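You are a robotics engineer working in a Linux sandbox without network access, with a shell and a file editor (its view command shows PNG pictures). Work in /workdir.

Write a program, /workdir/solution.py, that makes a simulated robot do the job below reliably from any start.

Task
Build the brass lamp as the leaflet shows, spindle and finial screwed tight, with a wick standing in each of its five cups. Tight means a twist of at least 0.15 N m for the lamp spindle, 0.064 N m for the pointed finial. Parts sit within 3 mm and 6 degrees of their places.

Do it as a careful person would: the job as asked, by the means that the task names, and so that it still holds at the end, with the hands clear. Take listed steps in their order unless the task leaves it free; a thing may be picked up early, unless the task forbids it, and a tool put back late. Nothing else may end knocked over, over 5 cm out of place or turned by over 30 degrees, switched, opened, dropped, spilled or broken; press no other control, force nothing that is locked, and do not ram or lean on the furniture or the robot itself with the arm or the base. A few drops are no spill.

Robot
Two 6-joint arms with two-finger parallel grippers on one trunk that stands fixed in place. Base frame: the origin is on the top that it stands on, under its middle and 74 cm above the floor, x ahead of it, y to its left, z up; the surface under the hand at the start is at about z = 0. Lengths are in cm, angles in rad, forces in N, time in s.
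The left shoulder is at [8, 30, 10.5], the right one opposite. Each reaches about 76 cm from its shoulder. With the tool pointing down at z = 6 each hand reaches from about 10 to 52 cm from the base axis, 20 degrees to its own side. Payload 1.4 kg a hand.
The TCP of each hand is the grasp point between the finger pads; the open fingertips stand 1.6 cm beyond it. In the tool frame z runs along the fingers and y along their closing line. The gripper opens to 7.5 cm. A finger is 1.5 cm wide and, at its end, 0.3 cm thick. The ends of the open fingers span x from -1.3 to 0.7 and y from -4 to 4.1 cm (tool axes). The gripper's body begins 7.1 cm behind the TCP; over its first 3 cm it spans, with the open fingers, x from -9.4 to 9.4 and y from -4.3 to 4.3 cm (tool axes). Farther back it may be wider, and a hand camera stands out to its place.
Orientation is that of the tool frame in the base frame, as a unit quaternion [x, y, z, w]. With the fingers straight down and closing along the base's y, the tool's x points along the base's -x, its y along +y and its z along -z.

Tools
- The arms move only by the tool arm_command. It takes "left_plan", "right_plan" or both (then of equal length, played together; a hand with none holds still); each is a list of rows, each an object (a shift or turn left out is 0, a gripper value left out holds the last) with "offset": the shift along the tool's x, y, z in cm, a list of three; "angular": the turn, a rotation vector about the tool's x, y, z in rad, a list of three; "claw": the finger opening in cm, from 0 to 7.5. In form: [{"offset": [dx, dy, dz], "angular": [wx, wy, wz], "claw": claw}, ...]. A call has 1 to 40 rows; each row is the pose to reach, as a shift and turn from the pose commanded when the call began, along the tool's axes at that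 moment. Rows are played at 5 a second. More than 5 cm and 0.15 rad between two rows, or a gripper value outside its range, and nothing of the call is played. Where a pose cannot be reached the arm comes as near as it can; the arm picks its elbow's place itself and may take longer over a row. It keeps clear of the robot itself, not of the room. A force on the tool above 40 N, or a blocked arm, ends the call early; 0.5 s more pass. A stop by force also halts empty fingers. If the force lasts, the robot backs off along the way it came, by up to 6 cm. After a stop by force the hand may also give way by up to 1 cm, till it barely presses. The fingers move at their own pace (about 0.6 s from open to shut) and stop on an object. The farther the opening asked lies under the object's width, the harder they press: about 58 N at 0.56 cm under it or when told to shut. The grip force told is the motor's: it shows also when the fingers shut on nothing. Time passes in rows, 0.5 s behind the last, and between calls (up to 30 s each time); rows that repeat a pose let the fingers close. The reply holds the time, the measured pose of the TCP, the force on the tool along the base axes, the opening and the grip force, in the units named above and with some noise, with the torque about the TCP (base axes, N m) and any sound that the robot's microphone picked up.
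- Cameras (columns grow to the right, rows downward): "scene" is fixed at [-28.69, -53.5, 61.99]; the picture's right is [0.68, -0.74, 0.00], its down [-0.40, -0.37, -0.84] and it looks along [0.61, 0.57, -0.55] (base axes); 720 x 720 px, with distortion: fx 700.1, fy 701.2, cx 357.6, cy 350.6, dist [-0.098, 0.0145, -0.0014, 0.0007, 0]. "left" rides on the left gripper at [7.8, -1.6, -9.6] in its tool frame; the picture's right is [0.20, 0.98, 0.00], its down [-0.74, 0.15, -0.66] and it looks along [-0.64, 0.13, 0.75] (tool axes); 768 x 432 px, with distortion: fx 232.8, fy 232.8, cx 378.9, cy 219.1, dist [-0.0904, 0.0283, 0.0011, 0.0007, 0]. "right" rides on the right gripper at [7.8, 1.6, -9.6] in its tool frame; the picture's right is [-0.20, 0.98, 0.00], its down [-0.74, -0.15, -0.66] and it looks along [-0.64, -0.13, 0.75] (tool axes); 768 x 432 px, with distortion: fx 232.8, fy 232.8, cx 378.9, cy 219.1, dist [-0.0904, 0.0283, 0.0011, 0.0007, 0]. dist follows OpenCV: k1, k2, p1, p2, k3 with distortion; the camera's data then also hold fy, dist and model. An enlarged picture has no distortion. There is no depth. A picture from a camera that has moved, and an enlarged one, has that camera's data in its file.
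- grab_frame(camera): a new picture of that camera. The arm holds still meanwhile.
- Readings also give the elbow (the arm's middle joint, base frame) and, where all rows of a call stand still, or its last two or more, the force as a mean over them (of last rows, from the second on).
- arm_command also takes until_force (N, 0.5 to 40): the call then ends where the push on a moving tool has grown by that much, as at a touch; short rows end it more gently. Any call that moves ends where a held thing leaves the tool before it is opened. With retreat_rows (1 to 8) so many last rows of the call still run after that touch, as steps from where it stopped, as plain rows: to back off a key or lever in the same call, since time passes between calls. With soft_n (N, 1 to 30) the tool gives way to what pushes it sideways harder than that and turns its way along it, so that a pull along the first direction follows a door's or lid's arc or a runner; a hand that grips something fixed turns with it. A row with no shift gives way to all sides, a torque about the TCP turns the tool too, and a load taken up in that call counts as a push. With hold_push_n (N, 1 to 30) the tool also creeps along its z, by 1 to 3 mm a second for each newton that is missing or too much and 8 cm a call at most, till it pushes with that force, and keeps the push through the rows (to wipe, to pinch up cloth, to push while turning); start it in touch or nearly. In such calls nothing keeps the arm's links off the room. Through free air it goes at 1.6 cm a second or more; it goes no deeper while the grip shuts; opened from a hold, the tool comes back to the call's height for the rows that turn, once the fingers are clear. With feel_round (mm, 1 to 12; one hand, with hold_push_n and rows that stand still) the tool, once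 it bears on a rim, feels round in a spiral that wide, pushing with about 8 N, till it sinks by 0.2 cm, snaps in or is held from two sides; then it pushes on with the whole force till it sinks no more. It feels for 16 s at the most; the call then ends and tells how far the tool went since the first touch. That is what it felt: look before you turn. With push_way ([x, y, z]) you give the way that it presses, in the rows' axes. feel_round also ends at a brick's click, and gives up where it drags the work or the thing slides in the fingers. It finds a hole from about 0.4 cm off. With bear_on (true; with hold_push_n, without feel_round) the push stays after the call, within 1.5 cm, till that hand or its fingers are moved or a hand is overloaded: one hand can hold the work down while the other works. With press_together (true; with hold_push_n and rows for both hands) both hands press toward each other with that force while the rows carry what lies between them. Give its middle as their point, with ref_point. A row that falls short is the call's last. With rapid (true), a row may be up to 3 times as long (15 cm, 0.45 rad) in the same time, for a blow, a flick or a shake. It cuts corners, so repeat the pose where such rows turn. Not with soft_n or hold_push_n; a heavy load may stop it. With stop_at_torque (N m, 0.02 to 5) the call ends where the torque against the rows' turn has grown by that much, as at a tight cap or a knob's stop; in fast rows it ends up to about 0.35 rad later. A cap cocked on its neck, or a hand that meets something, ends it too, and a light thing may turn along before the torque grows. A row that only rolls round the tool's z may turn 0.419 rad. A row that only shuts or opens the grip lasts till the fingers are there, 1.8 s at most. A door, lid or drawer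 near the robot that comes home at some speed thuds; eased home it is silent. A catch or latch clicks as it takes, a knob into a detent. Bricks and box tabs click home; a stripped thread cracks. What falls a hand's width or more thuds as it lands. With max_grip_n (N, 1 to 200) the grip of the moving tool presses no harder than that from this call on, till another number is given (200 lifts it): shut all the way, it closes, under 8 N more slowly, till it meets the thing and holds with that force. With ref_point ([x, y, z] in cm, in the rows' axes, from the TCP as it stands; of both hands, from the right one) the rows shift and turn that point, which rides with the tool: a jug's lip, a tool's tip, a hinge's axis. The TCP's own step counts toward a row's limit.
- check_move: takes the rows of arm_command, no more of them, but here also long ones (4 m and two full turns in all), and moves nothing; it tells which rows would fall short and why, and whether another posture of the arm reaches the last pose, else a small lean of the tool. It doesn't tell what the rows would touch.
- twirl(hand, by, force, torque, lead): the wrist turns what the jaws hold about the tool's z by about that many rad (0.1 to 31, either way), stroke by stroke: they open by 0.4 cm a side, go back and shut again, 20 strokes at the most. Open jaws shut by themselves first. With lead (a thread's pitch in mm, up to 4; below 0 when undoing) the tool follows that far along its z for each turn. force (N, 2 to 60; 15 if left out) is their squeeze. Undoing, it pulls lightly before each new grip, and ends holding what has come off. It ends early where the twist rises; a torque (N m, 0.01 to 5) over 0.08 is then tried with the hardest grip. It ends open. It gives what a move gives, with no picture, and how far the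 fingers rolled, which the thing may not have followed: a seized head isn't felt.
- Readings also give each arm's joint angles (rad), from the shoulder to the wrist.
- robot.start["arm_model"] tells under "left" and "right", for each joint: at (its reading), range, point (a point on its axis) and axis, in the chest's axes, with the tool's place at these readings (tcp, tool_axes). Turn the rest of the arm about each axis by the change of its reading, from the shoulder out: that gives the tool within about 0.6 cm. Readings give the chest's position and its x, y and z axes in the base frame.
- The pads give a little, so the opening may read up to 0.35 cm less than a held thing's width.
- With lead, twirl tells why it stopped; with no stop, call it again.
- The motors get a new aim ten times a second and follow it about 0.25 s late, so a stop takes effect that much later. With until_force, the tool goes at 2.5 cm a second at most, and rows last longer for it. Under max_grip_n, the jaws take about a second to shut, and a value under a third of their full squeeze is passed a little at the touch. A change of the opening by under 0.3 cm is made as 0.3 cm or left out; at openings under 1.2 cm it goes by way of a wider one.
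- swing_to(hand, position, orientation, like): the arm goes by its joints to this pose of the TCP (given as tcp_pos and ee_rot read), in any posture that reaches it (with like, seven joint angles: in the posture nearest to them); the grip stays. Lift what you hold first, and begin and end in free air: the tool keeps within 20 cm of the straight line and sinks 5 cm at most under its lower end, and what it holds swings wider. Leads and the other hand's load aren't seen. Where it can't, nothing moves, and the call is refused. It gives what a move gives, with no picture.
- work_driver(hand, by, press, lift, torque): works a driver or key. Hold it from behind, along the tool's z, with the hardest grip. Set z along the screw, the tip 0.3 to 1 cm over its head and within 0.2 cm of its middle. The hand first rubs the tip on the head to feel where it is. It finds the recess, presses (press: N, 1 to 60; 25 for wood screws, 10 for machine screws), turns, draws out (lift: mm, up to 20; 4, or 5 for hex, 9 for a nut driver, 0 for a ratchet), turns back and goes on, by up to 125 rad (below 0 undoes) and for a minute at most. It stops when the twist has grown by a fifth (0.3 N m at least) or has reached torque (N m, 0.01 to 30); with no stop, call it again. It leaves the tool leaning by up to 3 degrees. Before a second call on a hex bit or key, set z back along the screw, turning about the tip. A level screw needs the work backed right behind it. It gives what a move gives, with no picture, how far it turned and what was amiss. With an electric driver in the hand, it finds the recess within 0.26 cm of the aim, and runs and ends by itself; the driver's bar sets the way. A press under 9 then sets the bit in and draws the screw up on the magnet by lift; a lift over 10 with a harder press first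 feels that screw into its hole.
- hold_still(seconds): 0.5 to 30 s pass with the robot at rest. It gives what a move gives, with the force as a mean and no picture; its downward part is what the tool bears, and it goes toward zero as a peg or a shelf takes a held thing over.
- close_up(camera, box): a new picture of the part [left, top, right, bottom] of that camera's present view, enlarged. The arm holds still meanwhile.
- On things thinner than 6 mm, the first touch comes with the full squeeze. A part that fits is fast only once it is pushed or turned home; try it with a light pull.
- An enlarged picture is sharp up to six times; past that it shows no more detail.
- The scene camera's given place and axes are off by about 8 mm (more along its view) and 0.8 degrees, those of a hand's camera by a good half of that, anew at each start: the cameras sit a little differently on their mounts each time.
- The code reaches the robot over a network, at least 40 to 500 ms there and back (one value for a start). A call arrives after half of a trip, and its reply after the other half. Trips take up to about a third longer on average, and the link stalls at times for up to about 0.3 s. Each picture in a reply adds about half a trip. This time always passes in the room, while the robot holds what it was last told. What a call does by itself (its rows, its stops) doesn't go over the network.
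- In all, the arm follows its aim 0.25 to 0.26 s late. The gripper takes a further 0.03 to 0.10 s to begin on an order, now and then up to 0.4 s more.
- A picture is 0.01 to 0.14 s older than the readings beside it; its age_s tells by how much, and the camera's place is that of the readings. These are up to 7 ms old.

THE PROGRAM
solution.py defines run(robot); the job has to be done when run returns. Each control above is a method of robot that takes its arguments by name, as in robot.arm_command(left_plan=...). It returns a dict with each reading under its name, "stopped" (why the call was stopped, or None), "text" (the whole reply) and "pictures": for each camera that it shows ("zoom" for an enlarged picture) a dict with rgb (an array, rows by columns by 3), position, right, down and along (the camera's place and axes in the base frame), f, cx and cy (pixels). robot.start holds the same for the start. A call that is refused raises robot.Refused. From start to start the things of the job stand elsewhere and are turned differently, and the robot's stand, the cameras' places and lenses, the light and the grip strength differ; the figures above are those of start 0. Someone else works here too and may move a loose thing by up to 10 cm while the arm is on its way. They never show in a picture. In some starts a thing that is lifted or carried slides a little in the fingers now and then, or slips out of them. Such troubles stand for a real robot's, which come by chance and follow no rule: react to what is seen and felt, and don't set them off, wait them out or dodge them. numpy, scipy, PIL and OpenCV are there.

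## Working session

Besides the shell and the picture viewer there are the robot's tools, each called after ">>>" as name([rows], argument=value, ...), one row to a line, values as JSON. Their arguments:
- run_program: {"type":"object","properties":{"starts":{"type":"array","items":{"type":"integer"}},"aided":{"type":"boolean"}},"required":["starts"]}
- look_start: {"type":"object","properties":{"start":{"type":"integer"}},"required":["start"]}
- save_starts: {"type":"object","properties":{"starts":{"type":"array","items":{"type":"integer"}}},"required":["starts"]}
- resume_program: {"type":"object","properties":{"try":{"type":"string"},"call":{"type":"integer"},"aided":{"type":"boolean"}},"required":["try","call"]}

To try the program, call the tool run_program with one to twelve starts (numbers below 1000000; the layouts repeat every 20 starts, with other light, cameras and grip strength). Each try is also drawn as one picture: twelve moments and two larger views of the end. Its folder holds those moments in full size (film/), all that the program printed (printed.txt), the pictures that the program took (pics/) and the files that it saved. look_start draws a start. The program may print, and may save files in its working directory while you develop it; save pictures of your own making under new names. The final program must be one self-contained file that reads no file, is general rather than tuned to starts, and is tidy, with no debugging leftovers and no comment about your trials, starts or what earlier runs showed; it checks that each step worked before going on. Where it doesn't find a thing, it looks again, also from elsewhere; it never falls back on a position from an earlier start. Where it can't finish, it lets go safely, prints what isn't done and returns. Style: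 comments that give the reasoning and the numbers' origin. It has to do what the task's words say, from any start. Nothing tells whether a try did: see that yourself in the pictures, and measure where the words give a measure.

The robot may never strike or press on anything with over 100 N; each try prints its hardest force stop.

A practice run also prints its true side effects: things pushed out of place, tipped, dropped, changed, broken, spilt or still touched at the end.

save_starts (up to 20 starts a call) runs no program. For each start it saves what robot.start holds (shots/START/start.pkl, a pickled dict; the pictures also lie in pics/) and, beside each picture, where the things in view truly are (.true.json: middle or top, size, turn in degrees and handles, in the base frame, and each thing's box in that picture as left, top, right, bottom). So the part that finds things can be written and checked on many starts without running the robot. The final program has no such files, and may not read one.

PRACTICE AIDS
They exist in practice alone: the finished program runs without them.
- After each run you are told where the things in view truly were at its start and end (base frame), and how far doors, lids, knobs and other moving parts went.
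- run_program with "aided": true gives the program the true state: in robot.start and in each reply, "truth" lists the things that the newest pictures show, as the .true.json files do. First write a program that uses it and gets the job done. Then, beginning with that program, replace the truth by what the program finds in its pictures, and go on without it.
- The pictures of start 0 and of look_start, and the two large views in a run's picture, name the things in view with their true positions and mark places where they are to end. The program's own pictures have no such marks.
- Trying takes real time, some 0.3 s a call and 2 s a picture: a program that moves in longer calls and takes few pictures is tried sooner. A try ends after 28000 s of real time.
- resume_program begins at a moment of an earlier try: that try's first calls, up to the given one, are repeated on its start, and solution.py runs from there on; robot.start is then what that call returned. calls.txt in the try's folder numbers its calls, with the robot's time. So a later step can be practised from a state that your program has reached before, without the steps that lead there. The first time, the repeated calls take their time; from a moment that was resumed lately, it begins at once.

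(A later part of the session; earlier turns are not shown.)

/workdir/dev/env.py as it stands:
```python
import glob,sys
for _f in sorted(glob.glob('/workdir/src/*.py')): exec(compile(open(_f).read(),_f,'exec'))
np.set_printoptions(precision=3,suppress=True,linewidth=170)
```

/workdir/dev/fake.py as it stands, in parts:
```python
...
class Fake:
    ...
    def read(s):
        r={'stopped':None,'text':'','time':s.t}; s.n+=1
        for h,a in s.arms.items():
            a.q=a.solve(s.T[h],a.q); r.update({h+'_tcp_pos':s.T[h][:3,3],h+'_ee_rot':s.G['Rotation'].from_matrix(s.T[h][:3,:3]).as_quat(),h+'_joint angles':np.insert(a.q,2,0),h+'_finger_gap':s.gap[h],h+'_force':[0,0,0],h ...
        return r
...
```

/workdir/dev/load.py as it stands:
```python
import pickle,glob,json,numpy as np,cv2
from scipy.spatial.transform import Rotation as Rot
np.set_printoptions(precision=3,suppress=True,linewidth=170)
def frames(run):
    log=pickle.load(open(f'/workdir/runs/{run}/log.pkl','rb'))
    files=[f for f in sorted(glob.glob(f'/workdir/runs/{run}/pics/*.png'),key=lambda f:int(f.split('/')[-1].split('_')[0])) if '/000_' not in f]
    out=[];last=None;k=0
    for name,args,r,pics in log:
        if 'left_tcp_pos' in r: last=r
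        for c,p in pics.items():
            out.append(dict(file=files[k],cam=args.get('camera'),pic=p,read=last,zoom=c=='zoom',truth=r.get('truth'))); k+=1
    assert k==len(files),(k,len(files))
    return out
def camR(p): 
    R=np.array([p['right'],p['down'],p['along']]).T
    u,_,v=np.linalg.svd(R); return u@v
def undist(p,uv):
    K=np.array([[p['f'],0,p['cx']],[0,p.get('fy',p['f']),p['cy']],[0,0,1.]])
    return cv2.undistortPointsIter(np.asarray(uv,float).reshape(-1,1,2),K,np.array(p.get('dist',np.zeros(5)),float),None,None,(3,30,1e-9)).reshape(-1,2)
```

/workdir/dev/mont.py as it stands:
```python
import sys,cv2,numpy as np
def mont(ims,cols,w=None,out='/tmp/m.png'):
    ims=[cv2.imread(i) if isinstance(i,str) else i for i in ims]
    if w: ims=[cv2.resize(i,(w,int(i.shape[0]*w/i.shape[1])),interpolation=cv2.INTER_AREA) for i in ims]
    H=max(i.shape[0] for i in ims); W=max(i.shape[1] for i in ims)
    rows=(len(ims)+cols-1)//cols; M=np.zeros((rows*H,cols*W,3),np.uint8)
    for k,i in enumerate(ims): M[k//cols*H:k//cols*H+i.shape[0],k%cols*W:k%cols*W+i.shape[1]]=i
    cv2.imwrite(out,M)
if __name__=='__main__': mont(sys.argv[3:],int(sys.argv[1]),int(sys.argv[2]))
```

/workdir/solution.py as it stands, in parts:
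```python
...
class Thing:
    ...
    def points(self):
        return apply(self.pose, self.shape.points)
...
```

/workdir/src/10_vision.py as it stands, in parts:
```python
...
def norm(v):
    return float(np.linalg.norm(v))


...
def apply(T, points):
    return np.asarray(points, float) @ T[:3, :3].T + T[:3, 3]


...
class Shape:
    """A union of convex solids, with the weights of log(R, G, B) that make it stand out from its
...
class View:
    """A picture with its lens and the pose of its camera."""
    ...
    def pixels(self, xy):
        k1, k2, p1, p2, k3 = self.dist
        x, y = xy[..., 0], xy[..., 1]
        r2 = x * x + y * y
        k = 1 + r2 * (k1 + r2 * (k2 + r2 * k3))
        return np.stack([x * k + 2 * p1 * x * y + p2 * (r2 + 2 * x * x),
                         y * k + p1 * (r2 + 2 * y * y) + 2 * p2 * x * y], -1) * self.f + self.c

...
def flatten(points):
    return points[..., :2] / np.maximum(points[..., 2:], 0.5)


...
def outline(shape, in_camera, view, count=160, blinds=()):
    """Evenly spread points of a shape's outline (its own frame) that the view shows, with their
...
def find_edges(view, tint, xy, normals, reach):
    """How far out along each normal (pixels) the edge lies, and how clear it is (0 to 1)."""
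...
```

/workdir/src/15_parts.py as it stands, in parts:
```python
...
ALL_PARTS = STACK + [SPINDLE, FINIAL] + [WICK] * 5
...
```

```bash
cd /workdir; python3 - <<'E'
import pickle,numpy as np
np.set_printoptions(precision=1,suppress=True,linewidth=200,formatter={'float':'{:5.1f}'.format})
o=pickle.load(open('runs/016_start3/out.pkl','rb')); c0=[x[0] for x in o[0][1]]
for tag,v in o:
    j=slice(3,6) if tag=='wrist' else slice(0,3)
    print('%-5s'%tag,*['| cmd %s act %s res %s'%(1e3*(c-z)[j],1e3*(q-z)[j],1e3*(c-q)[j]) for (c,q,_),z in zip(v,c0)], 1e3*(v[0][0]-v[0][1])[3:] if tag=='rest' else '')
E
```

```text
rest  | cmd [  0.0   0.0   0.0] act [ -0.6   2.5  -2.9] res [  0.6  -2.5   2.9] | cmd [  0.0   0.0   0.0] act [  1.9   1.9  -2.3] res [ -1.9  -1.9   2.3] [-12.5  -8.8 -11.1]
rest  | cmd [  0.0   0.0   0.0] act [ -0.6   2.5  -2.9] res [  0.6  -2.5   2.9] | cmd [  0.0   0.0   0.0] act [  2.1   1.4  -1.6] res [ -2.1  -1.4   1.6] [-12.5  -8.8 -11.1]
big   | cmd [  1.5   1.5   1.5] act [ -0.5   0.8  -0.2] res [  2.0   0.7   1.7] | cmd [  1.5   1.5   1.5] act [  6.5   1.3   4.5] res [ -5.0   0.2  -3.0] 
big   | cmd [  3.0   3.0   3.0] act [  3.6  -0.9   7.0] res [ -0.6   3.9  -4.0] | cmd [  3.0   3.0   3.0] act [  3.5   3.8   4.8] res [ -0.5  -0.8  -1.8] 
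big   | cmd [  4.5   4.5   4.5] act [  5.5   1.4   5.2] res [ -1.0   3.1  -0.7] | cmd [  4.5   4.5   4.5] act [  6.0   3.1   6.4] res [ -1.5   1.4  -1.9] 
big   | cmd [  6.0   6.0   6.0] act [  3.5   0.3  10.6] res [  2.5   5.7  -4.6] | cmd [  6.0   6.0   6.0] act [  8.5   1.9  12.3] res [ -2.5   4.1  -6.3] 
big   | cmd [  7.5   7.5   7.5] act [  8.5   8.5   7.5] res [ -1.0  -1.0  -0.0] | cmd [  7.5   7.5   7.5] act [  9.2   2.4  12.7] res [ -1.7   5.1  -5.2] 
big   | cmd [  9.0   9.0   9.0] act [ 10.8   7.8   8.9] res [ -1.8   1.2   0.1] | cmd [  9.0   9.0   9.0] act [ 10.1   2.4  14.5] res [ -1.1   6.6  -5.5] 
big   | cmd [ 10.5  10.5  10.5] act [ 12.4  10.2  12.4] res [ -1.9   0.3  -1.9] | cmd [ 10.5  10.5  10.5] act [ 10.3   3.0  15.2] res [  0.2   7.5  -4.7] 
big   | cmd [  9.0   9.0   9.0] act [  7.8   6.9  15.3] res [  1.2   2.1  -6.3] | cmd [  9.0   9.0   9.0] act [ 10.1   4.9  16.1] res [ -1.1   4.1  -7.1] 
big   | cmd [  7.5   7.5   7.5] act [  7.0   7.9   8.9] res [  0.5  -0.4  -1.4] | cmd [  7.5   7.5   7.5] act [ 11.4  10.6   6.6] res [ -3.9  -3.1   0.9] 
big   | cmd [  6.0   6.0   6.0] act [  5.6   9.4   6.0] res [  0.4  -3.4  -0.0] | cmd [  6.0   6.0   6.0] act [  7.5   9.6   7.3] res [ -1.5  -3.6  -1.3] 
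big   | cmd [  4.5   4.5   4.5] act [ -0.2   8.5   2.7] res [  4.7  -4.0   1.8] | cmd [  4.5   4.5   4.5] act [  9.6   3.0   7.8] res [ -5.1   1.5  -3.3] 
big   | cmd [  3.0   3.0   3.0] act [ -2.1   7.4   2.3] res [  5.1  -4.4   0.7] | cmd [  3.0   3.0   3.0] act [  6.2   4.1   3.4] res [ -3.2  -1.1  -0.4] 
big   | cmd [  1.5   1.5   1.5] act [  2.2   6.5   1.7] res [ -0.7  -5.0  -0.2] | cmd [  1.5   1.5   1.5] act [  5.9   2.5   4.0] res [ -4.4  -1.0  -2.5] 
big   | cmd [  0.0   0.0   0.0] act [  0.6   4.1  -3.7] res [ -0.6  -4.1   3.7] | cmd [  0.0   0.0   0.0] act [  3.2   4.1  -5.0] res [ -3.2  -4.1   5.0] 
big   | cmd [ -1.5  -1.5  -1.5] act [ -4.6   4.3  -5.2] res [  3.1  -5.8   3.7] | cmd [ -1.5  -1.5  -1.5] act [  4.5   2.4  -3.6] res [ -6.0  -3.9   2.1] 
big   | cmd [ -3.0  -3.0  -3.0] act [ -2.6   3.1  -7.1] res [ -0.4  -6.1   4.1] | cmd [ -3.0  -3.0  -3.0] act [  0.5   4.5  -7.3] res [ -3.5  -7.5   4.3] 
big   | cmd [ -4.5  -4.5  -4.5] act [ -3.6   1.4  -7.9] res [ -0.9  -5.9   3.4] | cmd [ -4.5  -4.5  -4.5] act [  2.4  -9.4   0.3] res [ -6.9   4.9  -4.8] 
big   | cmd [ -3.0  -3.0  -3.0] act [ -3.9  -0.4  -6.1] res [  0.9  -2.6   3.1] | cmd [ -3.0  -3.0  -3.0] act [ -0.2  -3.3  -1.5] res [ -2.8   0.3  -1.5] 
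big   | cmd [ -1.5  -1.5  -1.5] act [ -2.7   1.2  -6.1] res [  1.2  -2.7   4.6] | cmd [ -1.5  -1.5  -1.5] act [  3.6  -4.1  -1.2] res [ -5.1   2.6  -0.3] 
big   | cmd [  0.0   0.0   0.0] act [  0.2  -0.3  -1.6] res [ -0.2   0.3   1.6] | cmd [  0.0   0.0   0.0] act [  0.2   3.1  -3.0] res [ -0.2  -3.1   3.0] 
big   | cmd [  1.5   1.5   1.5] act [ -0.2  -2.1   4.3] res [  1.7   3.6  -2.8] | cmd [  1.5   1.5   1.5] act [  4.5   1.0   0.8] res [ -3.0   0.5   0.7] 
big   | cmd [  3.0   3.0   3.0] act [  1.8   4.5   2.9] res [  1.2  -1.5   0.1] | cmd [  3.0   3.0   3.0] act [  5.2  -1.2   8.4] res [ -2.2   4.2  -5.4] 
big   | cmd [  4.5   4.5   4.5] act [  5.1   2.5   6.3] res [ -0.6   2.0  -1.8] | cmd [  4.5   4.5   4.5] act [  4.8   2.6   5.3] res [ -0.3   1.9  -0.8] 
rest  | cmd [  4.5   4.5   4.5] act [  5.1   2.4   6.9] res [ -0.6   2.1  -2.4] | cmd [  4.5   4.5   4.5] act [  5.1   3.0   5.1] res [ -0.6   1.5  -0.6] [ -2.8  -3.4  -2.4]
wrist | cmd [  4.0   4.0   4.0] act [  4.1   2.4   2.2] res [ -0.1   1.6   1.8] | cmd [  4.0   4.0   4.0] act [  5.6   5.4   7.1] res [ -1.6  -1.4  -3.1] 
wrist | cmd [  8.0   8.0   8.0] act [  4.6   4.8   2.2] res [  3.4   3.2   5.8] | cmd [  8.0   8.0   8.0] act [  4.8   5.7   6.4] res [  3.2   2.3   1.6] 
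wrist | cmd [ 12.0  12.0  12.0] act [  6.8   4.8   3.3] res [  5.2   7.2   8.7] | cmd [ 12.0  12.0  12.0] act [  5.4   5.6   7.3] res [  6.6   6.4   4.7] 
wrist | cmd [ 16.0  16.0  16.0] act [  5.3   6.9   2.8] res [ 10.7   9.1  13.2] | cmd [ 16.0  16.0  16.0] act [  5.9  17.2   8.1] res [ 10.1  -1.2   7.9] 
wrist | cmd [ 20.0  20.0  20.0] act [ 11.8  10.2   7.3] res [  8.2   9.8  12.7] | cmd [ 20.0  20.0  20.0] act [ 10.6  20.1  16.3] res [  9.4  -0.1   3.7] 
wrist | cmd [ 24.0  24.0  24.0] act [ 14.1  18.3  13.9] res [  9.9   5.7  10.1] | cmd [ 24.0  24.0  24.0] act [ 16.0  19.5  16.5] res [  8.0   4.5   7.5] 
wrist | cmd [ 28.0  28.0  28.0] act [ 18.7  21.8  18.7] res [  9.3   6.2   9.3] | cmd [ 28.0  28.0  28.0] act [ 17.1  20.8  17.4] res [ 10.9   7.2  10.6] 
wrist | cmd [ 32.0  32.0  32.0] act [ 19.4  22.1  19.1] res [ 12.6   9.9  12.9] | cmd [ 32.0  32.0  32.0] act [ 17.3  22.5  27.3] res [ 14.7   9.5   4.7] 
wrist | cmd [ 28.0  28.0  28.0] act [ 19.5  21.3  18.0] res [  8.5   6.7  10.0] | cmd [ 28.0  28.0  28.0] act [ 17.2  29.6  25.1] res [ 10.8  -1.6   2.9] 
wrist | cmd [ 24.0  24.0  24.0] act [ 18.4  21.1  18.9] res [  5.6   2.9   5.1] | cmd [ 24.0  24.0  24.0] act [ 19.1  29.2  24.4] res [  4.9  -5.2  -0.4] 
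wrist | cmd [ 20.0  20.0  20.0] act [ 19.5  19.5  17.6] res [  0.5   0.5   2.4] | cmd [ 20.0  20.0  20.0] act [ 19.5  29.9  25.5] res [  0.5  -9.9  -5.5] 
wrist | cmd [ 16.0  16.0  16.0] act [ 19.2  22.0  19.9] res [ -3.2  -6.0  -3.9] | cmd [ 16.0  16.0  16.0] act [ 17.8  22.7  25.3] res [ -1.8  -6.7  -9.3] 
wrist | cmd [ 12.0  12.0  12.0] act [ 16.6  20.0  19.5] res [ -4.6  -8.0  -7.5] | cmd [ 12.0  12.0  12.0] act [ 17.7  23.7  25.5] res [ -5.7 -11.7 -13.5] 
wrist | cmd [  8.0   8.0   8.0] act [ 17.6  13.6  15.0] res [ -9.6  -5.6  -7.0] | cmd [  8.0   8.0   8.0] act [ 18.5  20.4  20.9] res [-10.5 -12.4 -12.9] 
wrist | cmd [  4.0   4.0   4.0] act [ 15.2   8.8   8.4] res [-11.2  -4.8  -4.4] | cmd [  4.0   4.0   4.0] act [ 12.7  10.4  14.9] res [ -8.7  -6.4 -10.9] 
wrist | cmd [  0.0   0.0   0.0] act [ 13.4   9.9   8.8] res [-13.4  -9.9  -8.8] | cmd [  0.0   0.0   0.0] act [ 11.3  10.6  14.0] res [-11.3 -10.6 -14.0] 
wrist | cmd [ -4.0  -4.0  -4.0] act [  8.7   9.8   6.6] res [-12.7 -13.8 -10.6] | cmd [ -4.0  -4.0  -4.0] act [ 11.7  -1.5   8.3] res [-15.7  -2.5 -12.3] 
wrist | cmd [ -8.0  -8.0  -8.0] act [ -1.7  -2.5   2.1] res [ -6.3  -5.5 -10.1] | cmd [ -8.0  -8.0  -8.0] act [  2.9  -2.1   2.2] res [-10.9  -5.9 -10.2] 
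rest  | cmd [  4.5   4.5   4.5] act [  0.5   1.4  10.6] res [  4.0   3.1  -6.1] | cmd [  4.5   4.5   4.5] act [  7.6   7.1   3.7] res [ -3.1  -2.6   0.8] [ -6.3  -5.5 -10.1]
rand  | cmd [  6.0   2.9  12.2] act [  2.5   1.8  10.9] res [  3.5   1.1   1.3] | cmd [  6.0   2.9  12.2] act [ 10.1   3.8  10.8] res [ -4.1  -0.9   1.4] 
rest  | cmd [  6.0   2.9  12.2] act [  2.5   1.7  11.4] res [  3.5   1.2   0.7] | cmd [  6.0   2.9  12.2] act [  9.9   5.7   9.1] res [ -3.9  -2.8   3.1] [ -5.9  -4.1  -3.8]
rand  | cmd [  7.3  -3.5  16.5] act [  9.4  -2.3  14.8] res [ -2.1  -1.2   1.7] | cmd [  7.3  -3.5  16.5] act [  8.0  -0.6  13.1] res [ -0.8  -2.9   3.4] 
rest  | cmd [  7.3  -3.5  16.5] act [  9.5  -2.8  15.5] res [ -2.3  -0.7   1.0] | cmd [  7.3  -3.5  16.5] act [ 10.1  -0.5  12.7] res [ -2.9  -3.1   3.8] [ -5.3  -7.0  -5.2]
rand  | cmd [ 22.9   7.9   8.1] act [ 23.0   6.5  10.1] res [ -0.1   1.3  -2.0] | cmd [ 22.9   7.9   8.1] act [ 26.7   6.6  11.4] res [ -3.8   1.3  -3.3] 
rest  | cmd [ 22.9   7.9   8.1] act [ 21.0   6.2  11.0] res [  2.0   1.7  -3.0] | cmd [ 22.9   7.9   8.1] act [ 26.3   5.1  12.9] res [ -3.4   2.8  -4.8] [ -5.4  -3.9  -3.6]
rand  | cmd [  7.7   0.4   8.6] act [  9.9  -0.1   9.7] res [ -2.2   0.4  -1.1] | cmd [  7.7   0.4   8.6] act [ 12.7   4.3  10.8] res [ -4.9  -3.9  -2.3] 
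rest  | cmd [  7.7   0.4   8.6] act [  9.9  -0.1   9.7] res [ -2.2   0.4  -1.1] | cmd [  7.7   0.4   8.6] act [ 12.5   4.9   9.6] res [ -4.8  -4.6  -1.0] [ -6.1  -4.5  -4.0]
rand  | cmd [-20.2  -2.3  -6.4] act [-20.2   0.3  -6.2] res [  0.0  -2.6  -0.2] | cmd [-20.2  -2.3  -6.4] act [-18.0  -0.5  -4.4] res [ -2.1  -1.8  -2.0] 
rest  | cmd [-20.2  -2.3  -6.4] act [-20.4   1.0  -7.4] res [  0.2  -3.2   1.1] | cmd [-20.2  -2.3  -6.4] act [-19.8   0.1  -5.2] res [ -0.3  -2.4  -1.1] [ -6.4  -6.3  -4.8]
rand  | cmd [-29.0  -8.8 -10.2] act [-26.3  -8.4  -6.4] res [ -2.6  -0.4  -3.7] | cmd [-29.0  -8.8 -10.2] act [-26.5  -6.9 -10.7] res [ -2.5  -1.8   0.6] 
rest  | cmd [-29.0  -8.8 -10.2] act [-26.5  -7.9  -7.2] res [ -2.5  -0.9  -3.0] | cmd [-29.0  -8.8 -10.2] act [-26.7  -6.3 -12.0] res [ -2.3  -2.5   1.8] [ -5.4  -6.5  -6.0]
rand  | cmd [-24.0   3.7 -11.7] act [-21.6  -1.2  -6.5] res [ -2.4   4.9  -5.2] | cmd [-24.0   3.7 -11.7] act [-26.5   3.5 -12.6] res [  2.5   0.2   0.9] 
rest  | cmd [-24.0   3.7 -11.7] act [-21.3  -0.6  -7.2] res [ -2.7   4.4  -4.5] | cmd [-24.0   3.7 -11.7] act [-26.4   1.7 -10.6] res [  2.4   2.0  -1.1] [ -4.1  -5.9  -4.5]
rand  | cmd [ -7.6  -4.3  -7.5] act [-10.3  -5.8  -4.2] res [  2.6   1.6  -3.3] | cmd [ -7.6  -4.3  -7.5] act [-12.0  -1.4 -11.2] res [  4.4  -2.8   3.7] 
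rest  | cmd [ -7.6  -4.3  -7.5] act [-10.1  -6.1  -4.0] res [  2.5   1.9  -3.5] | cmd [ -7.6  -4.3  -7.5] act [-12.0  -1.4 -11.2] res [  4.4  -2.8   3.7] [ -3.0  -3.9  -5.4]
rand  | cmd [  3.2  -3.1 -16.4] act [  1.5  -3.6 -13.7] res [  1.7   0.5  -2.8] | cmd [  3.2  -3.1 -16.4] act [  3.0  -3.0 -13.1] res [  0.3  -0.1  -3.3] 
rest  | cmd [  3.2  -3.1 -16.4] act [  1.9  -3.0 -14.4] res [  1.4  -0.1  -2.0] | cmd [  3.2  -3.1 -16.4] act [  2.8  -2.4 -14.4] res [  0.4  -0.8  -2.1] [ -4.4  -3.9  -5.9]
rand  | cmd [ -7.8  -8.6 -13.8] act [ -3.4  -4.8 -14.9] res [ -4.4  -3.8   1.2] | cmd [ -7.8  -8.6 -13.8] act [ -1.3  -9.0 -12.6] res [ -6.5   0.4  -1.2] 
rest  | cmd [ -7.8  -8.6 -13.8] act [ -3.4  -4.8 -14.9] res [ -4.4  -3.8   1.2] | cmd [ -7.8  -8.6 -13.8] act [ -3.5 -11.5 -11.0] res [ -4.3   2.8  -2.7] [ -5.1  -5.5  -4.3]
rand  | cmd [-20.0 -11.1 -15.7] act [-20.8  -8.7 -15.9] res [  0.8  -2.4   0.2] | cmd [-20.0 -11.1 -15.7] act [-18.6 -15.3 -10.0] res [ -1.4   4.2  -5.7] 
rest  | cmd [-20.0 -11.1 -15.7] act [-20.8  -8.7 -15.9] res [  0.8  -2.4   0.2] | cmd [-20.0 -11.1 -15.7] act [-18.6 -15.5  -9.5] res [ -1.4   4.4  -6.2] [ -5.5  -3.8  -5.8]
rand  | cmd [-13.5  -8.6 -11.4] act [-15.7  -8.3 -12.0] res [  2.3  -0.3   0.6] | cmd [-13.5  -8.6 -11.4] act [-16.8  -8.8  -9.9] res [  3.3   0.3  -1.5] 
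rest  | cmd [-13.5  -8.6 -11.4] act [-16.1  -8.5 -11.7] res [  2.6  -0.0   0.2] | cmd [-13.5  -8.6 -11.4] act [-15.0 -10.6  -8.1] res [  1.5   2.1  -3.3] [ -4.6  -2.6  -3.6]
rand  | cmd [-21.3 -10.1  -2.0] act [-20.5 -13.1   0.6] res [ -0.8   3.0  -2.6] | cmd [-21.3 -10.1  -2.0] act [-23.6  -9.9  -5.3] res [  2.3  -0.3   3.3] 
rest  | cmd [-21.3 -10.1  -2.0] act [-21.0 -13.4   1.1] res [ -0.3   3.3  -3.1] | cmd [-21.3 -10.1  -2.0] act [-23.5 -10.3  -4.4] res [  2.2   0.2   2.4] [ -1.7  -6.6  -6.8]
rand  | cmd [ -3.4 -25.2  16.2] act [ -1.8 -21.8  12.8] res [ -1.6  -3.4   3.4] | cmd [ -3.4 -25.2  16.2] act [ -6.0 -25.5  17.5] res [  2.6   0.3  -1.4] 
rest  | cmd [ -3.4 -25.2  16.2] act [ -1.8 -22.0  13.3] res [ -1.6  -3.3   2.8] | cmd [ -3.4 -25.2  16.2] act [ -5.9 -26.0  18.2] res [  2.5   0.8  -2.1] [ -2.0  -6.5  -5.2]
```

```bash
cd /workdir; python3 - <<'E'
import pickle,numpy as np
np.set_printoptions(precision=1,suppress=True,linewidth=200,formatter={'float':'{:5.1f}'.format})
o=pickle.load(open('runs/016_start3/out.pkl','rb')); c0=[x[2] for x in o[0][1]]
L=pickle.load(open('runs/016_start3/log.pkl','rb'))[4:]
p0=np.array(L[0][2]['left_tcp_pos'])
for (tag,v),l in list(zip(o,L))[:27]:
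    c,q,r=v[0]
    print('%-5s'%tag,'cmd',1e3*(c-o[0][1][0][0])[:3],'read',1e3*(r-c0[0]),'tcp mm',10*(np.array(l[2]['left_tcp_pos'])-p0),l[2]['time'])
print(L[3][2]['text'][:900])
E
```

```text
rest  cmd [  0.0   0.0   0.0] read [  0.0   0.0   0.0   0.0   0.0   0.0] tcp mm [  0.0   0.0   0.0] 7.9
rest  cmd [  0.0   0.0   0.0] read [  2.0   0.0   0.0   0.0   0.0   0.0] tcp mm [  0.0   0.0   0.0] 9.6
big   cmd [  1.5   1.5   1.5] read [  0.0  -2.0   4.0  -1.0   0.0   0.0] tcp mm [ -0.3   0.1  -0.4] 10.8
big   cmd [  3.0   3.0   3.0] read [  5.0  -3.0  11.0  -7.0   0.0   0.0] tcp mm [ -0.4  -0.8  -1.8] 12.1
big   cmd [  4.5   4.5   4.5] read [  7.0  -3.0  11.0  -7.0   0.0  -5.0] tcp mm [ -0.5  -1.2  -2.0] 13.4
big   cmd [  6.0   6.0   6.0] read [  4.0  -3.0  14.0  -7.0  -4.0  -3.0] tcp mm [ -0.6  -1.1  -3.2] 14.7
big   cmd [  7.5   7.5   7.5] read [  9.0   5.0  12.0  -7.0  -4.0  -5.0] tcp mm [  0.1  -2.4  -4.3] 16.0
big   cmd [  9.0   9.0   9.0] read [ 11.0   5.0  12.0  -7.0  -4.0  -5.0] tcp mm [ -0.3  -3.1  -4.5] 17.3
big   cmd [ 10.5  10.5  10.5] read [ 12.0   5.0  19.0  -8.0  -4.0  -3.0] tcp mm [ -0.9  -3.3  -6.5] 18.6
big   cmd [  9.0   9.0   9.0] read [  9.0   5.0  17.0  -8.0  -4.0  -5.0] tcp mm [ -0.6  -2.4  -6.3] 19.9
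big   cmd [  7.5   7.5   7.5] read [  7.0   4.0  14.0  -8.0  -5.0  -5.0] tcp mm [  0.0  -2.4  -4.5] 21.2
big   cmd [  6.0   6.0   6.0] read [  5.0   5.0  12.0  -8.0  -5.0  -5.0] tcp mm [  0.4  -1.9  -4.1] 22.5
big   cmd [  4.5   4.5   4.5] read [  2.0   5.0   7.0  -8.0  -7.0  -5.0] tcp mm [  1.3  -1.3  -2.5] 23.8
big   cmd [  3.0   3.0   3.0] read [  0.0   5.0   5.0  -8.0  -7.0  -5.0] tcp mm [  1.5  -1.0  -2.0] 25.1
big   cmd [  1.5   1.5   1.5] read [  4.0   4.0   5.0  -8.0  -7.0  -5.0] tcp mm [  1.2  -1.8  -1.5] 26.4
big   cmd [  0.0   0.0   0.0] read [  0.0   0.0   2.0  -8.0  -7.0  -5.0] tcp mm [  1.3  -1.5   0.8] 27.7
big   cmd [ -1.5  -1.5  -1.5] read [ -3.0   0.0   0.0  -8.0  -9.0  -8.0] tcp mm [  2.1  -0.4   1.3] 29.0
big   cmd [ -3.0  -3.0  -3.0] read [ -3.0   0.0  -3.0  -8.0  -9.0  -8.0] tcp mm [  2.3  -0.5   2.3] 30.3
big   cmd [ -4.5  -4.5  -4.5] read [ -3.0  -2.0  -3.0  -8.0  -9.0 -10.0] tcp mm [  2.2  -0.3   3.0] 31.6
big   cmd [ -3.0  -3.0  -3.0] read [ -3.0  -3.0  -2.0  -8.0  -9.0 -10.0] tcp mm [  1.8  -0.1   2.8] 32.9
big   cmd [ -1.5  -1.5  -1.5] read [ -2.0  -3.0  -2.0  -8.0  -9.0 -10.0] tcp mm [  1.7  -0.7   2.4] 34.2
big   cmd [  0.0   0.0   0.0] read [  0.0  -3.0   2.0  -8.0  -9.0  -8.0] tcp mm [  1.0  -1.0   1.3] 35.5
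big   cmd [  1.5   1.5   1.5] read [  2.0  -5.0   9.0  -8.0  -9.0  -8.0] tcp mm [  0.0  -1.0  -0.3] 36.8
big   cmd [  3.0   3.0   3.0] read [  2.0   2.0   7.0  -8.0  -9.0 -10.0] tcp mm [  0.8  -1.3  -1.6] 38.1
big   cmd [  4.5   4.5   4.5] read [  5.0   0.0   9.0  -8.0  -9.0 -10.0] tcp mm [  0.2  -2.2  -2.0] 39.4
rest  cmd [  4.5   4.5   4.5] read [  5.0   0.0  11.0  -8.0  -9.0 -10.0] tcp mm [  0.2  -2.2  -2.1] 41.1
wrist cmd [  4.5   4.5   4.5] read [  4.0   2.0   9.0  -8.0  -7.0 -10.0] tcp mm [  0.7  -1.7  -2.4] 42.4
time: 12.1
left_tcp_pos: [29.98, 19.0, 24.14]
left_ee_rot: [0.318, 0.883, -0.116, 0.324]
left_force: [0.5, 1.1, 0.9]
left_mean force: [0.51, 0.31, 1.14]
left_wrist_torque: [0.01, 0.05, 0.05]
left_finger_gap: 7.5
left_grasp_force: 0.1
left_joint angles: [0.333, -0.394, 0.0, 1.772, 1.094, 1.344, -0.278]
left_elbow: [-1.69, 32.69, 34.9]
right_tcp_pos: [29.95, -18.94, 24.06]
right_ee_rot: [-0.32, 0.884, 0.118, 0.321]
right_force: [-0.7, -0.8, -0.7]
right_mean force: [-0.05, -0.01, -0.37]
right_wrist_torque: [-0.02, 0.01, -0.04]
right_finger_gap: 7.5
right_grasp_force: 0.0
right_joint angles: [0.332, -0.391, 0.0, 1.772, 1.096, 1.339, -0.283]
right_elbow: [-1.6, -32.6, 34.89]
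left joints allow a turn about the tool's z of: [1.745, -2.443]
right joints allow a turn about the tool's z of: [2.443, -1.745]
chest position: [0.01, -0.01, 10.51]
chest axes: [[1.0, 0.0, 0.0], [0.0, 1.0, 0.0], [0.0, 0.
```

```bash
cd /workdir; export OMP_NUM_THREADS=1; cat > dev/replay.py <<'E'
# replays a run through its own solution.py and pickles each close-up fit as a case
import sys,os,pickle,cv2,numpy as np
sys.path.insert(0,'/workdir/dev'); import load
run=sys.argv[1]; d=f'/workdir/runs/{run}'
log=pickle.load(open(d+'/log.pkl','rb')); files=[f['file'] for f in load.frames(run)]
class R:
    class Refused(Exception): pass
    def __init__(s):
        s.start=pickle.load(open(d+'/start.pkl','rb')); s.i=0; s.k=0
        for c,p in s.start['pictures'].items(): p['rgb']=cv2.imread(f'{d}/pics/000_{c}.png')[:,:,::-1]
    def __getattr__(s,name):
        def f(**k):
            n,_,r,p=log[s.i]; assert n==name,(s.i,n,name); s.i+=1; r=dict(r); r['pictures']={}
            for c,q in p.items(): r['pictures'][c]=dict(q,rgb=cv2.imread(files[s.k])[:,:,::-1]); s.file=files[s.k]; s.k+=1
            return r
        return f
os.makedirs('/tmp/rp',exist_ok=True); os.chdir('/tmp/rp')
G={}; exec(open(d+'/solution.py').read(),G); rob=R(); cases=[]; last=[None]
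F=G['Fit'].__init__; fits=[]
def init(self,sights,poses,prior,spread,reaches=(12,8,5,3,3),x=None,blinds=None,count=160):
    F(self,sights,poses,prior,spread,reaches,x,blinds,count); fits.append((self,sights,poses,blinds))
G['Fit'].__init__=init
N=G['Body'].note
def sh(s): return getattr(s,'name',None) or ([x.astype(np.float32) for x in s.solids],s.tint)
def note(self,*w):
    if w[0] in('place','hold','lamp'):
        fit,sights,poses,blinds=[f for f in fits if f[0].x is w[2]][0]; P=poses(fit.x)
        for k,(v,s) in enumerate(sights):
            if fit.points[k]>20: cases.append(dict(run=run,call=rob.i,tag=w[0],shape=sh(s),file=v.file,pic=v.pic,pose=P[k],cam=v.pose,support=fit.support[k],own=k<len(sights)/2 or len(sights)==1,
                blinds=[(sh(b),T) for b,T in v.blinds[:2]+(blinds(fit.x,k) if blinds else [])]))
    fits.clear()
G['Body'].note=note; G['Body'].drawn=lambda *a:0
V=G['Body'].view
def view(self,arm,p):
    v=V(self,arm,p); v.file=rob.file; v.pic={a:b for a,b in p.items() if a!='rgb'}; return v
G['Body'].view=view
G['run'](rob); print(run,len(cases),rob.i,len(log)); pickle.dump(cases,open(f'/tmp/cases_{run}.pkl','wb'))
E
(python3 dev/replay.py 015_start3; python3 dev/replay.py 015_start10) 2>&1 | tail -5 & (python3 dev/replay.py 015_start0; python3 dev/replay.py 015_start13) 2>&1 | tail -5; wait; cat runs/015_start10/notes.txt runs/015_start13/notes.txt | grep -v near | cut -c1-180
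```

```text
calls 353 sim 439 real 49 cpu 49
015_start0 50 353 353
Not done: the drip dish does not lie in the fingers as it should
calls 186 sim 255 real 46 cpu 45
015_start13 14 186 186
calls 752 sim 1192 real 80 cpu 79
015_start3 133 752 752
Not done: the drip dish does not lie in the fingers as it should
calls 155 sim 190 real 38 cpu 38
015_start10 9 155 155
123 142s SURVEYED 14
123 142s watch
130 167s grasp drip dish [ 9.76 46.  ]
132 167s place drip dish [-0.   -0.24 -0.   -0.  ] [1.] [128]
134 170s place drip dish [ 0.07  0.05  0.04 -0.  ] [0.79] [130]
141 177s hold drip dish [ 0.06  0.    0.    0.    0.   -0.    0.  ] [0.68] [128] 2.12
144 181s hold drip dish [ 0.02  0.01 -0.04 -0.    0.    0.   -0.01] [0.9] [128] 2.12
147 183s lamp drip dish [-0.    0.    0.    0.   -0.   -0.   -0.02  0.12  0.09  0.12 -0.01 -0.06 -0.02  0.09] [0.82 0.83 0.47 0.86] [128  34 147  29]
152 187s sink [0.01 0.   0.15] [-1.  -0.6 -0.6]
153 188s sink [ 0.14 -0.16  0.25] [-1.3  0.6  0.1]
154 190s sink [ 0.18 -0.27  0.5 ] [-3.3  1.5  6.3]
155 190s hold drip dish [ 0.13  0.11 -0.04 -0.01  0.28  0.02 -0.  ] [0.38] [148] 2.10
155 190s TROUBLE the drip dish does not lie in the fingers as it should
125 168s search [24.98 17.87] ['ghee wick']
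143 207s round bell piece 0.94
143 207s round vase piece 0.92
143 207s round wide ring 0.78
143 207s round lotus piece 0.81
143 207s SURVEYED 14
143 207s watch
150 218s grasp drip dish [ 5.24 46.  ]
152 218s place drip dish [-0.02 -0.11  0.02 -0.02] [0.99] [128]
154 221s place drip dish [ 0.02  0.01 -0.02  0.03] [0.81] [131]
161 229s hold drip dish [ 0.05 -0.   -0.13  0.    0.   -0.    0.  ] [0.69] [131] 2.15
164 234s hold drip dish [ 0.01  0.02 -0.03 -0.   -0.    0.   -0.  ] [0.9] [129] 2.15
167 236s lamp drip dish [ 0.   -0.   -0.01  0.   -0.   -0.    0.01  0.19 -0.02  0.02 -0.01  0.01 -0.12 -0.01] [0.88 1.   0.37 0.89] [129  32 141  41]
172 241s sink [ 0.08 -0.08  0.24] [ 0.6 -0.6  2.5]
173 243s sink [ 0.19 -0.4   0.55] [0.9 1.3 4.5]
173 243s blocked
175 245s hold drip dish [ 0.    0.   -0.01 -0.    0.05  0.    0.01] [0.82] [130] 2.15
178 246s lamp drip dish [ 0.01 -0.   -0.02  0.    0.   -0.   -0.   -0.07  0.01 -0.05  0.02 -0.07 -0.1  -0.05] [0.76 0.86 0.26 0.84] [130  35 138  41]
183 252s sink [ 0.04 -0.07  0.27] [-1.7  1.3  0.6]
184 254s sink [ 0.27 -0.4   0.59] [-1.4  0.9  4.7]
184 254s blocked
186 255s hold drip dish [ 0.09  0.02  0.07 -0.    0.04  0.   -0.  ] [0.39] [132] 2.15
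186 255s TROUBLE the drip dish does not lie in the fingers as it should
```

```bash
cd /workdir; export OMP_NUM_THREADS=1; cat > dev/cases.py <<'E'
exec(open('/workdir/dev/rec.py').read())
KIND={k.name:k for k in ALL_PARTS}
def shp(s): return KIND[s] if isinstance(s,str) else Shape(*s)
def cases(files):
    out=[]
    for f in files:
        for c in pickle.load(open(f,'rb')):
            c['name']=c['shape'] if isinstance(c['shape'],str) else ('rod' if c['shape'][1] is None else 'foot'); out.append(c)
    return out
def cview(c):
    v=View(dict(c['pic'],rgb=cv2.imread(c['file'])[:,:,::-1]),c['cam']); s=shp(c['shape'])
    v.blinds=[(shp(b),T) for b,T in c['blinds'] if norm(T-c['pose'])>1e-6]
    return v,s
def draw(v,s,C,im=None):
    im=v.rgb[:,:,::-1].astype(np.uint8).copy() if im is None else im
    p,n=outline(s,C,v,160); xy=flatten(apply(C,p)); m,w=find_edges(v,s.tint,xy,n,4)
    for u,g in zip(v.pixels(xy),w*(abs(m)<2)): cv2.circle(im,tuple((u*16).astype(int).tolist()),24,(0,255,0) if g>0.5 else (255,0,255),-1,cv2.LINE_AA,4)
    return im[::-1,::-1]
E
python3 - <<'E'
exec(open('/workdir/dev/cases.py').read())
C=[c for c in cases(glob.glob('/tmp/cases_*')) if c['support']<0.6 and c['name']!='rod']
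print([(c['run'][4:],c['call'],c['name'][:5],round(c['support'],2)) for c in C])
mont([draw(*cview(c),c['pose']) for c in C[:16]],4,480)
E
```

```text
[('start0', 177, 'drip ', np.float64(0.54)), ('start0', 188, 'drip ', np.float64(0.38)), ('start0', 243, 'bell ', np.float64(0.53)), ('start13', 167, 'drip ', np.float64(0.37)), ('start13', 178, 'drip ', np.float64(0.26)), ('start13', 186, 'drip ', np.float64(0.39)), ('start10', 147, 'drip ', np.float64(0.47)), ('start10', 155, 'drip ', np.float64(0.38)), ('start3', 149, 'drip ', np.float64(0.09)), ('start3', 305, 'flute', np.float64(0.56)), ('start3', 307, 'flute', np.float64(0.47)), ('start3', 310, 'flute', np.float64(0.59)), ('start3', 310, 'flute', np.float64(0.58)), ('start3', 318, 'flute', np.float64(0.51)), ('start3', 339, 'wide ', np.float64(0.58)), ('start3', 345, 'wide ', np.float64(0.44)), ('start3', 359, 'vase ', np.float64(0.58)), ('start3', 359, 'flute', np.float64(0.38)), ('start3', 392, 'flute', np.float64(0.2)), ('start3', 749, 'ghee ', np.float64(0.29))]
```

View /tmp/m.png

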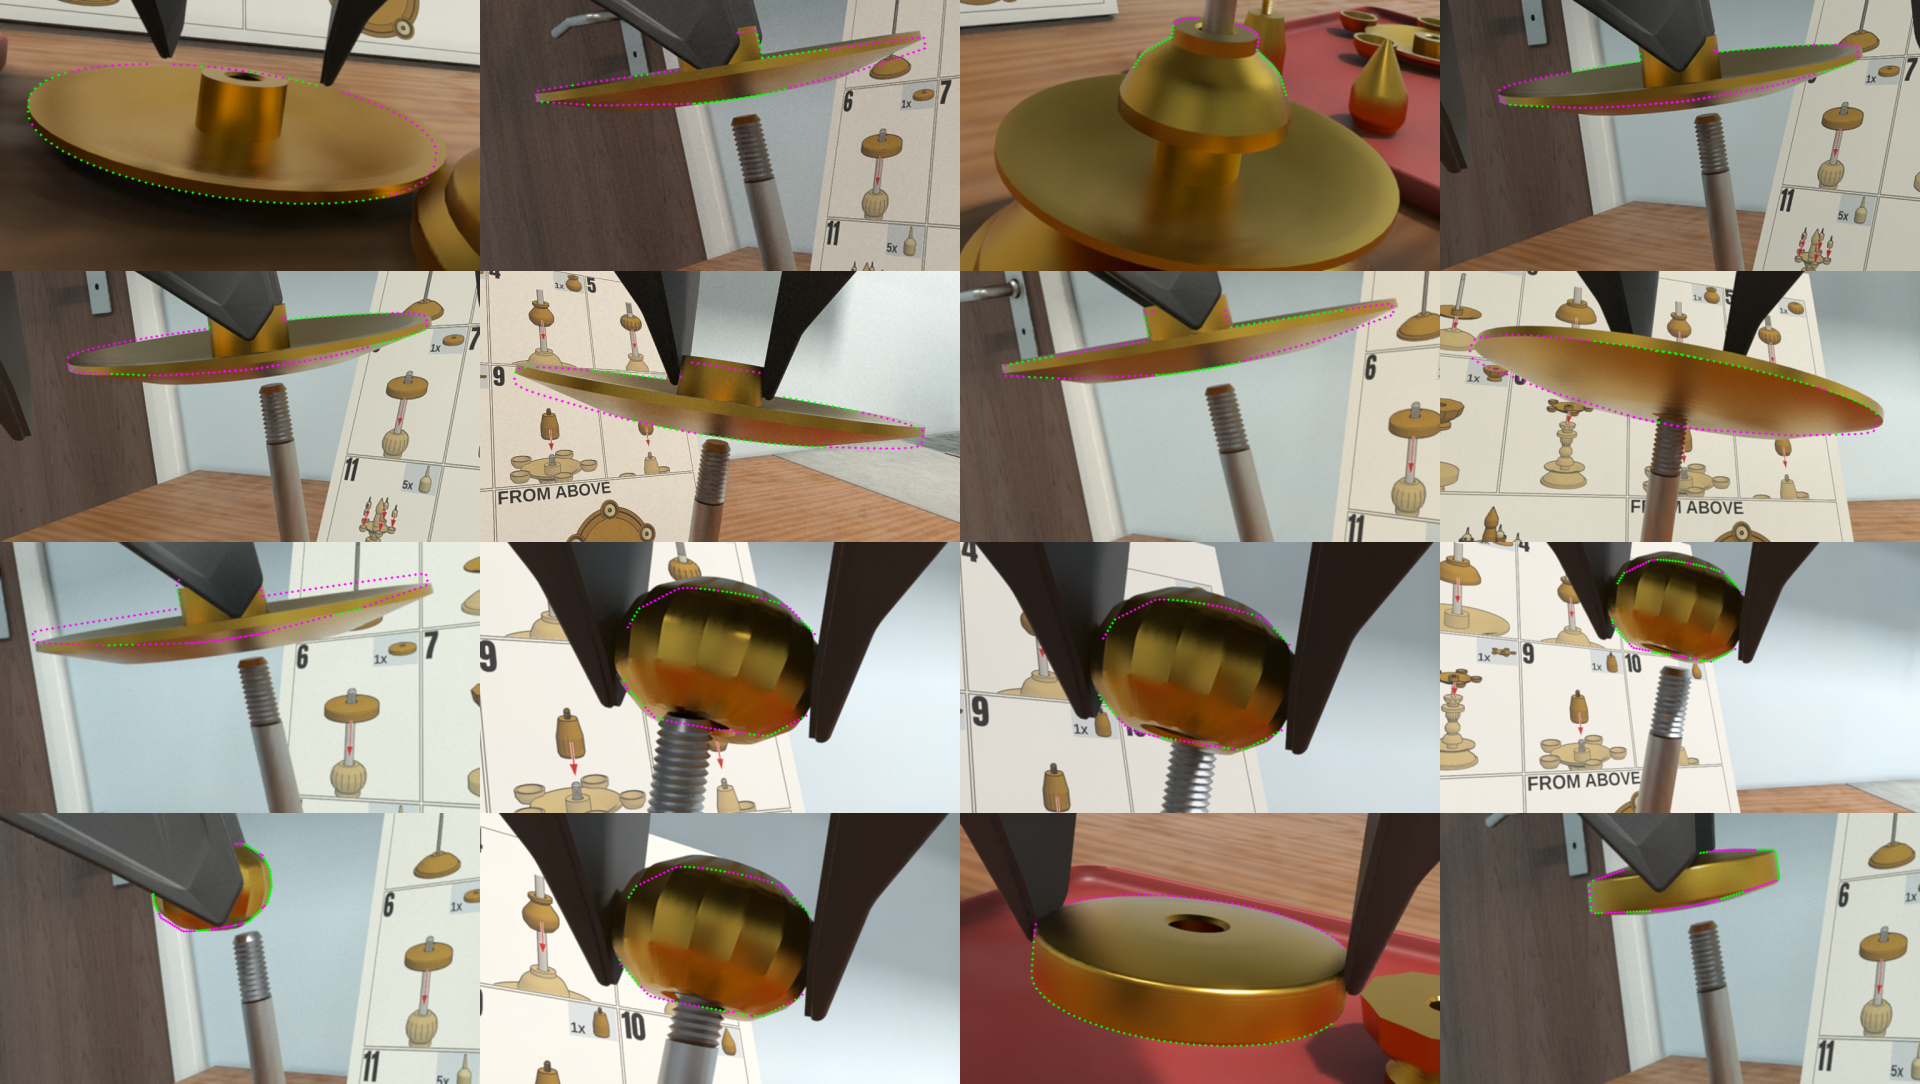

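```bash
cd /workdir; python3 dev/mont.py 1 1400 runs/015_start3/fit_0149.jpg runs/015_start13/fit_0167.jpg runs/015_start3/fit_0310.jpg
```

```text
(no output)
```

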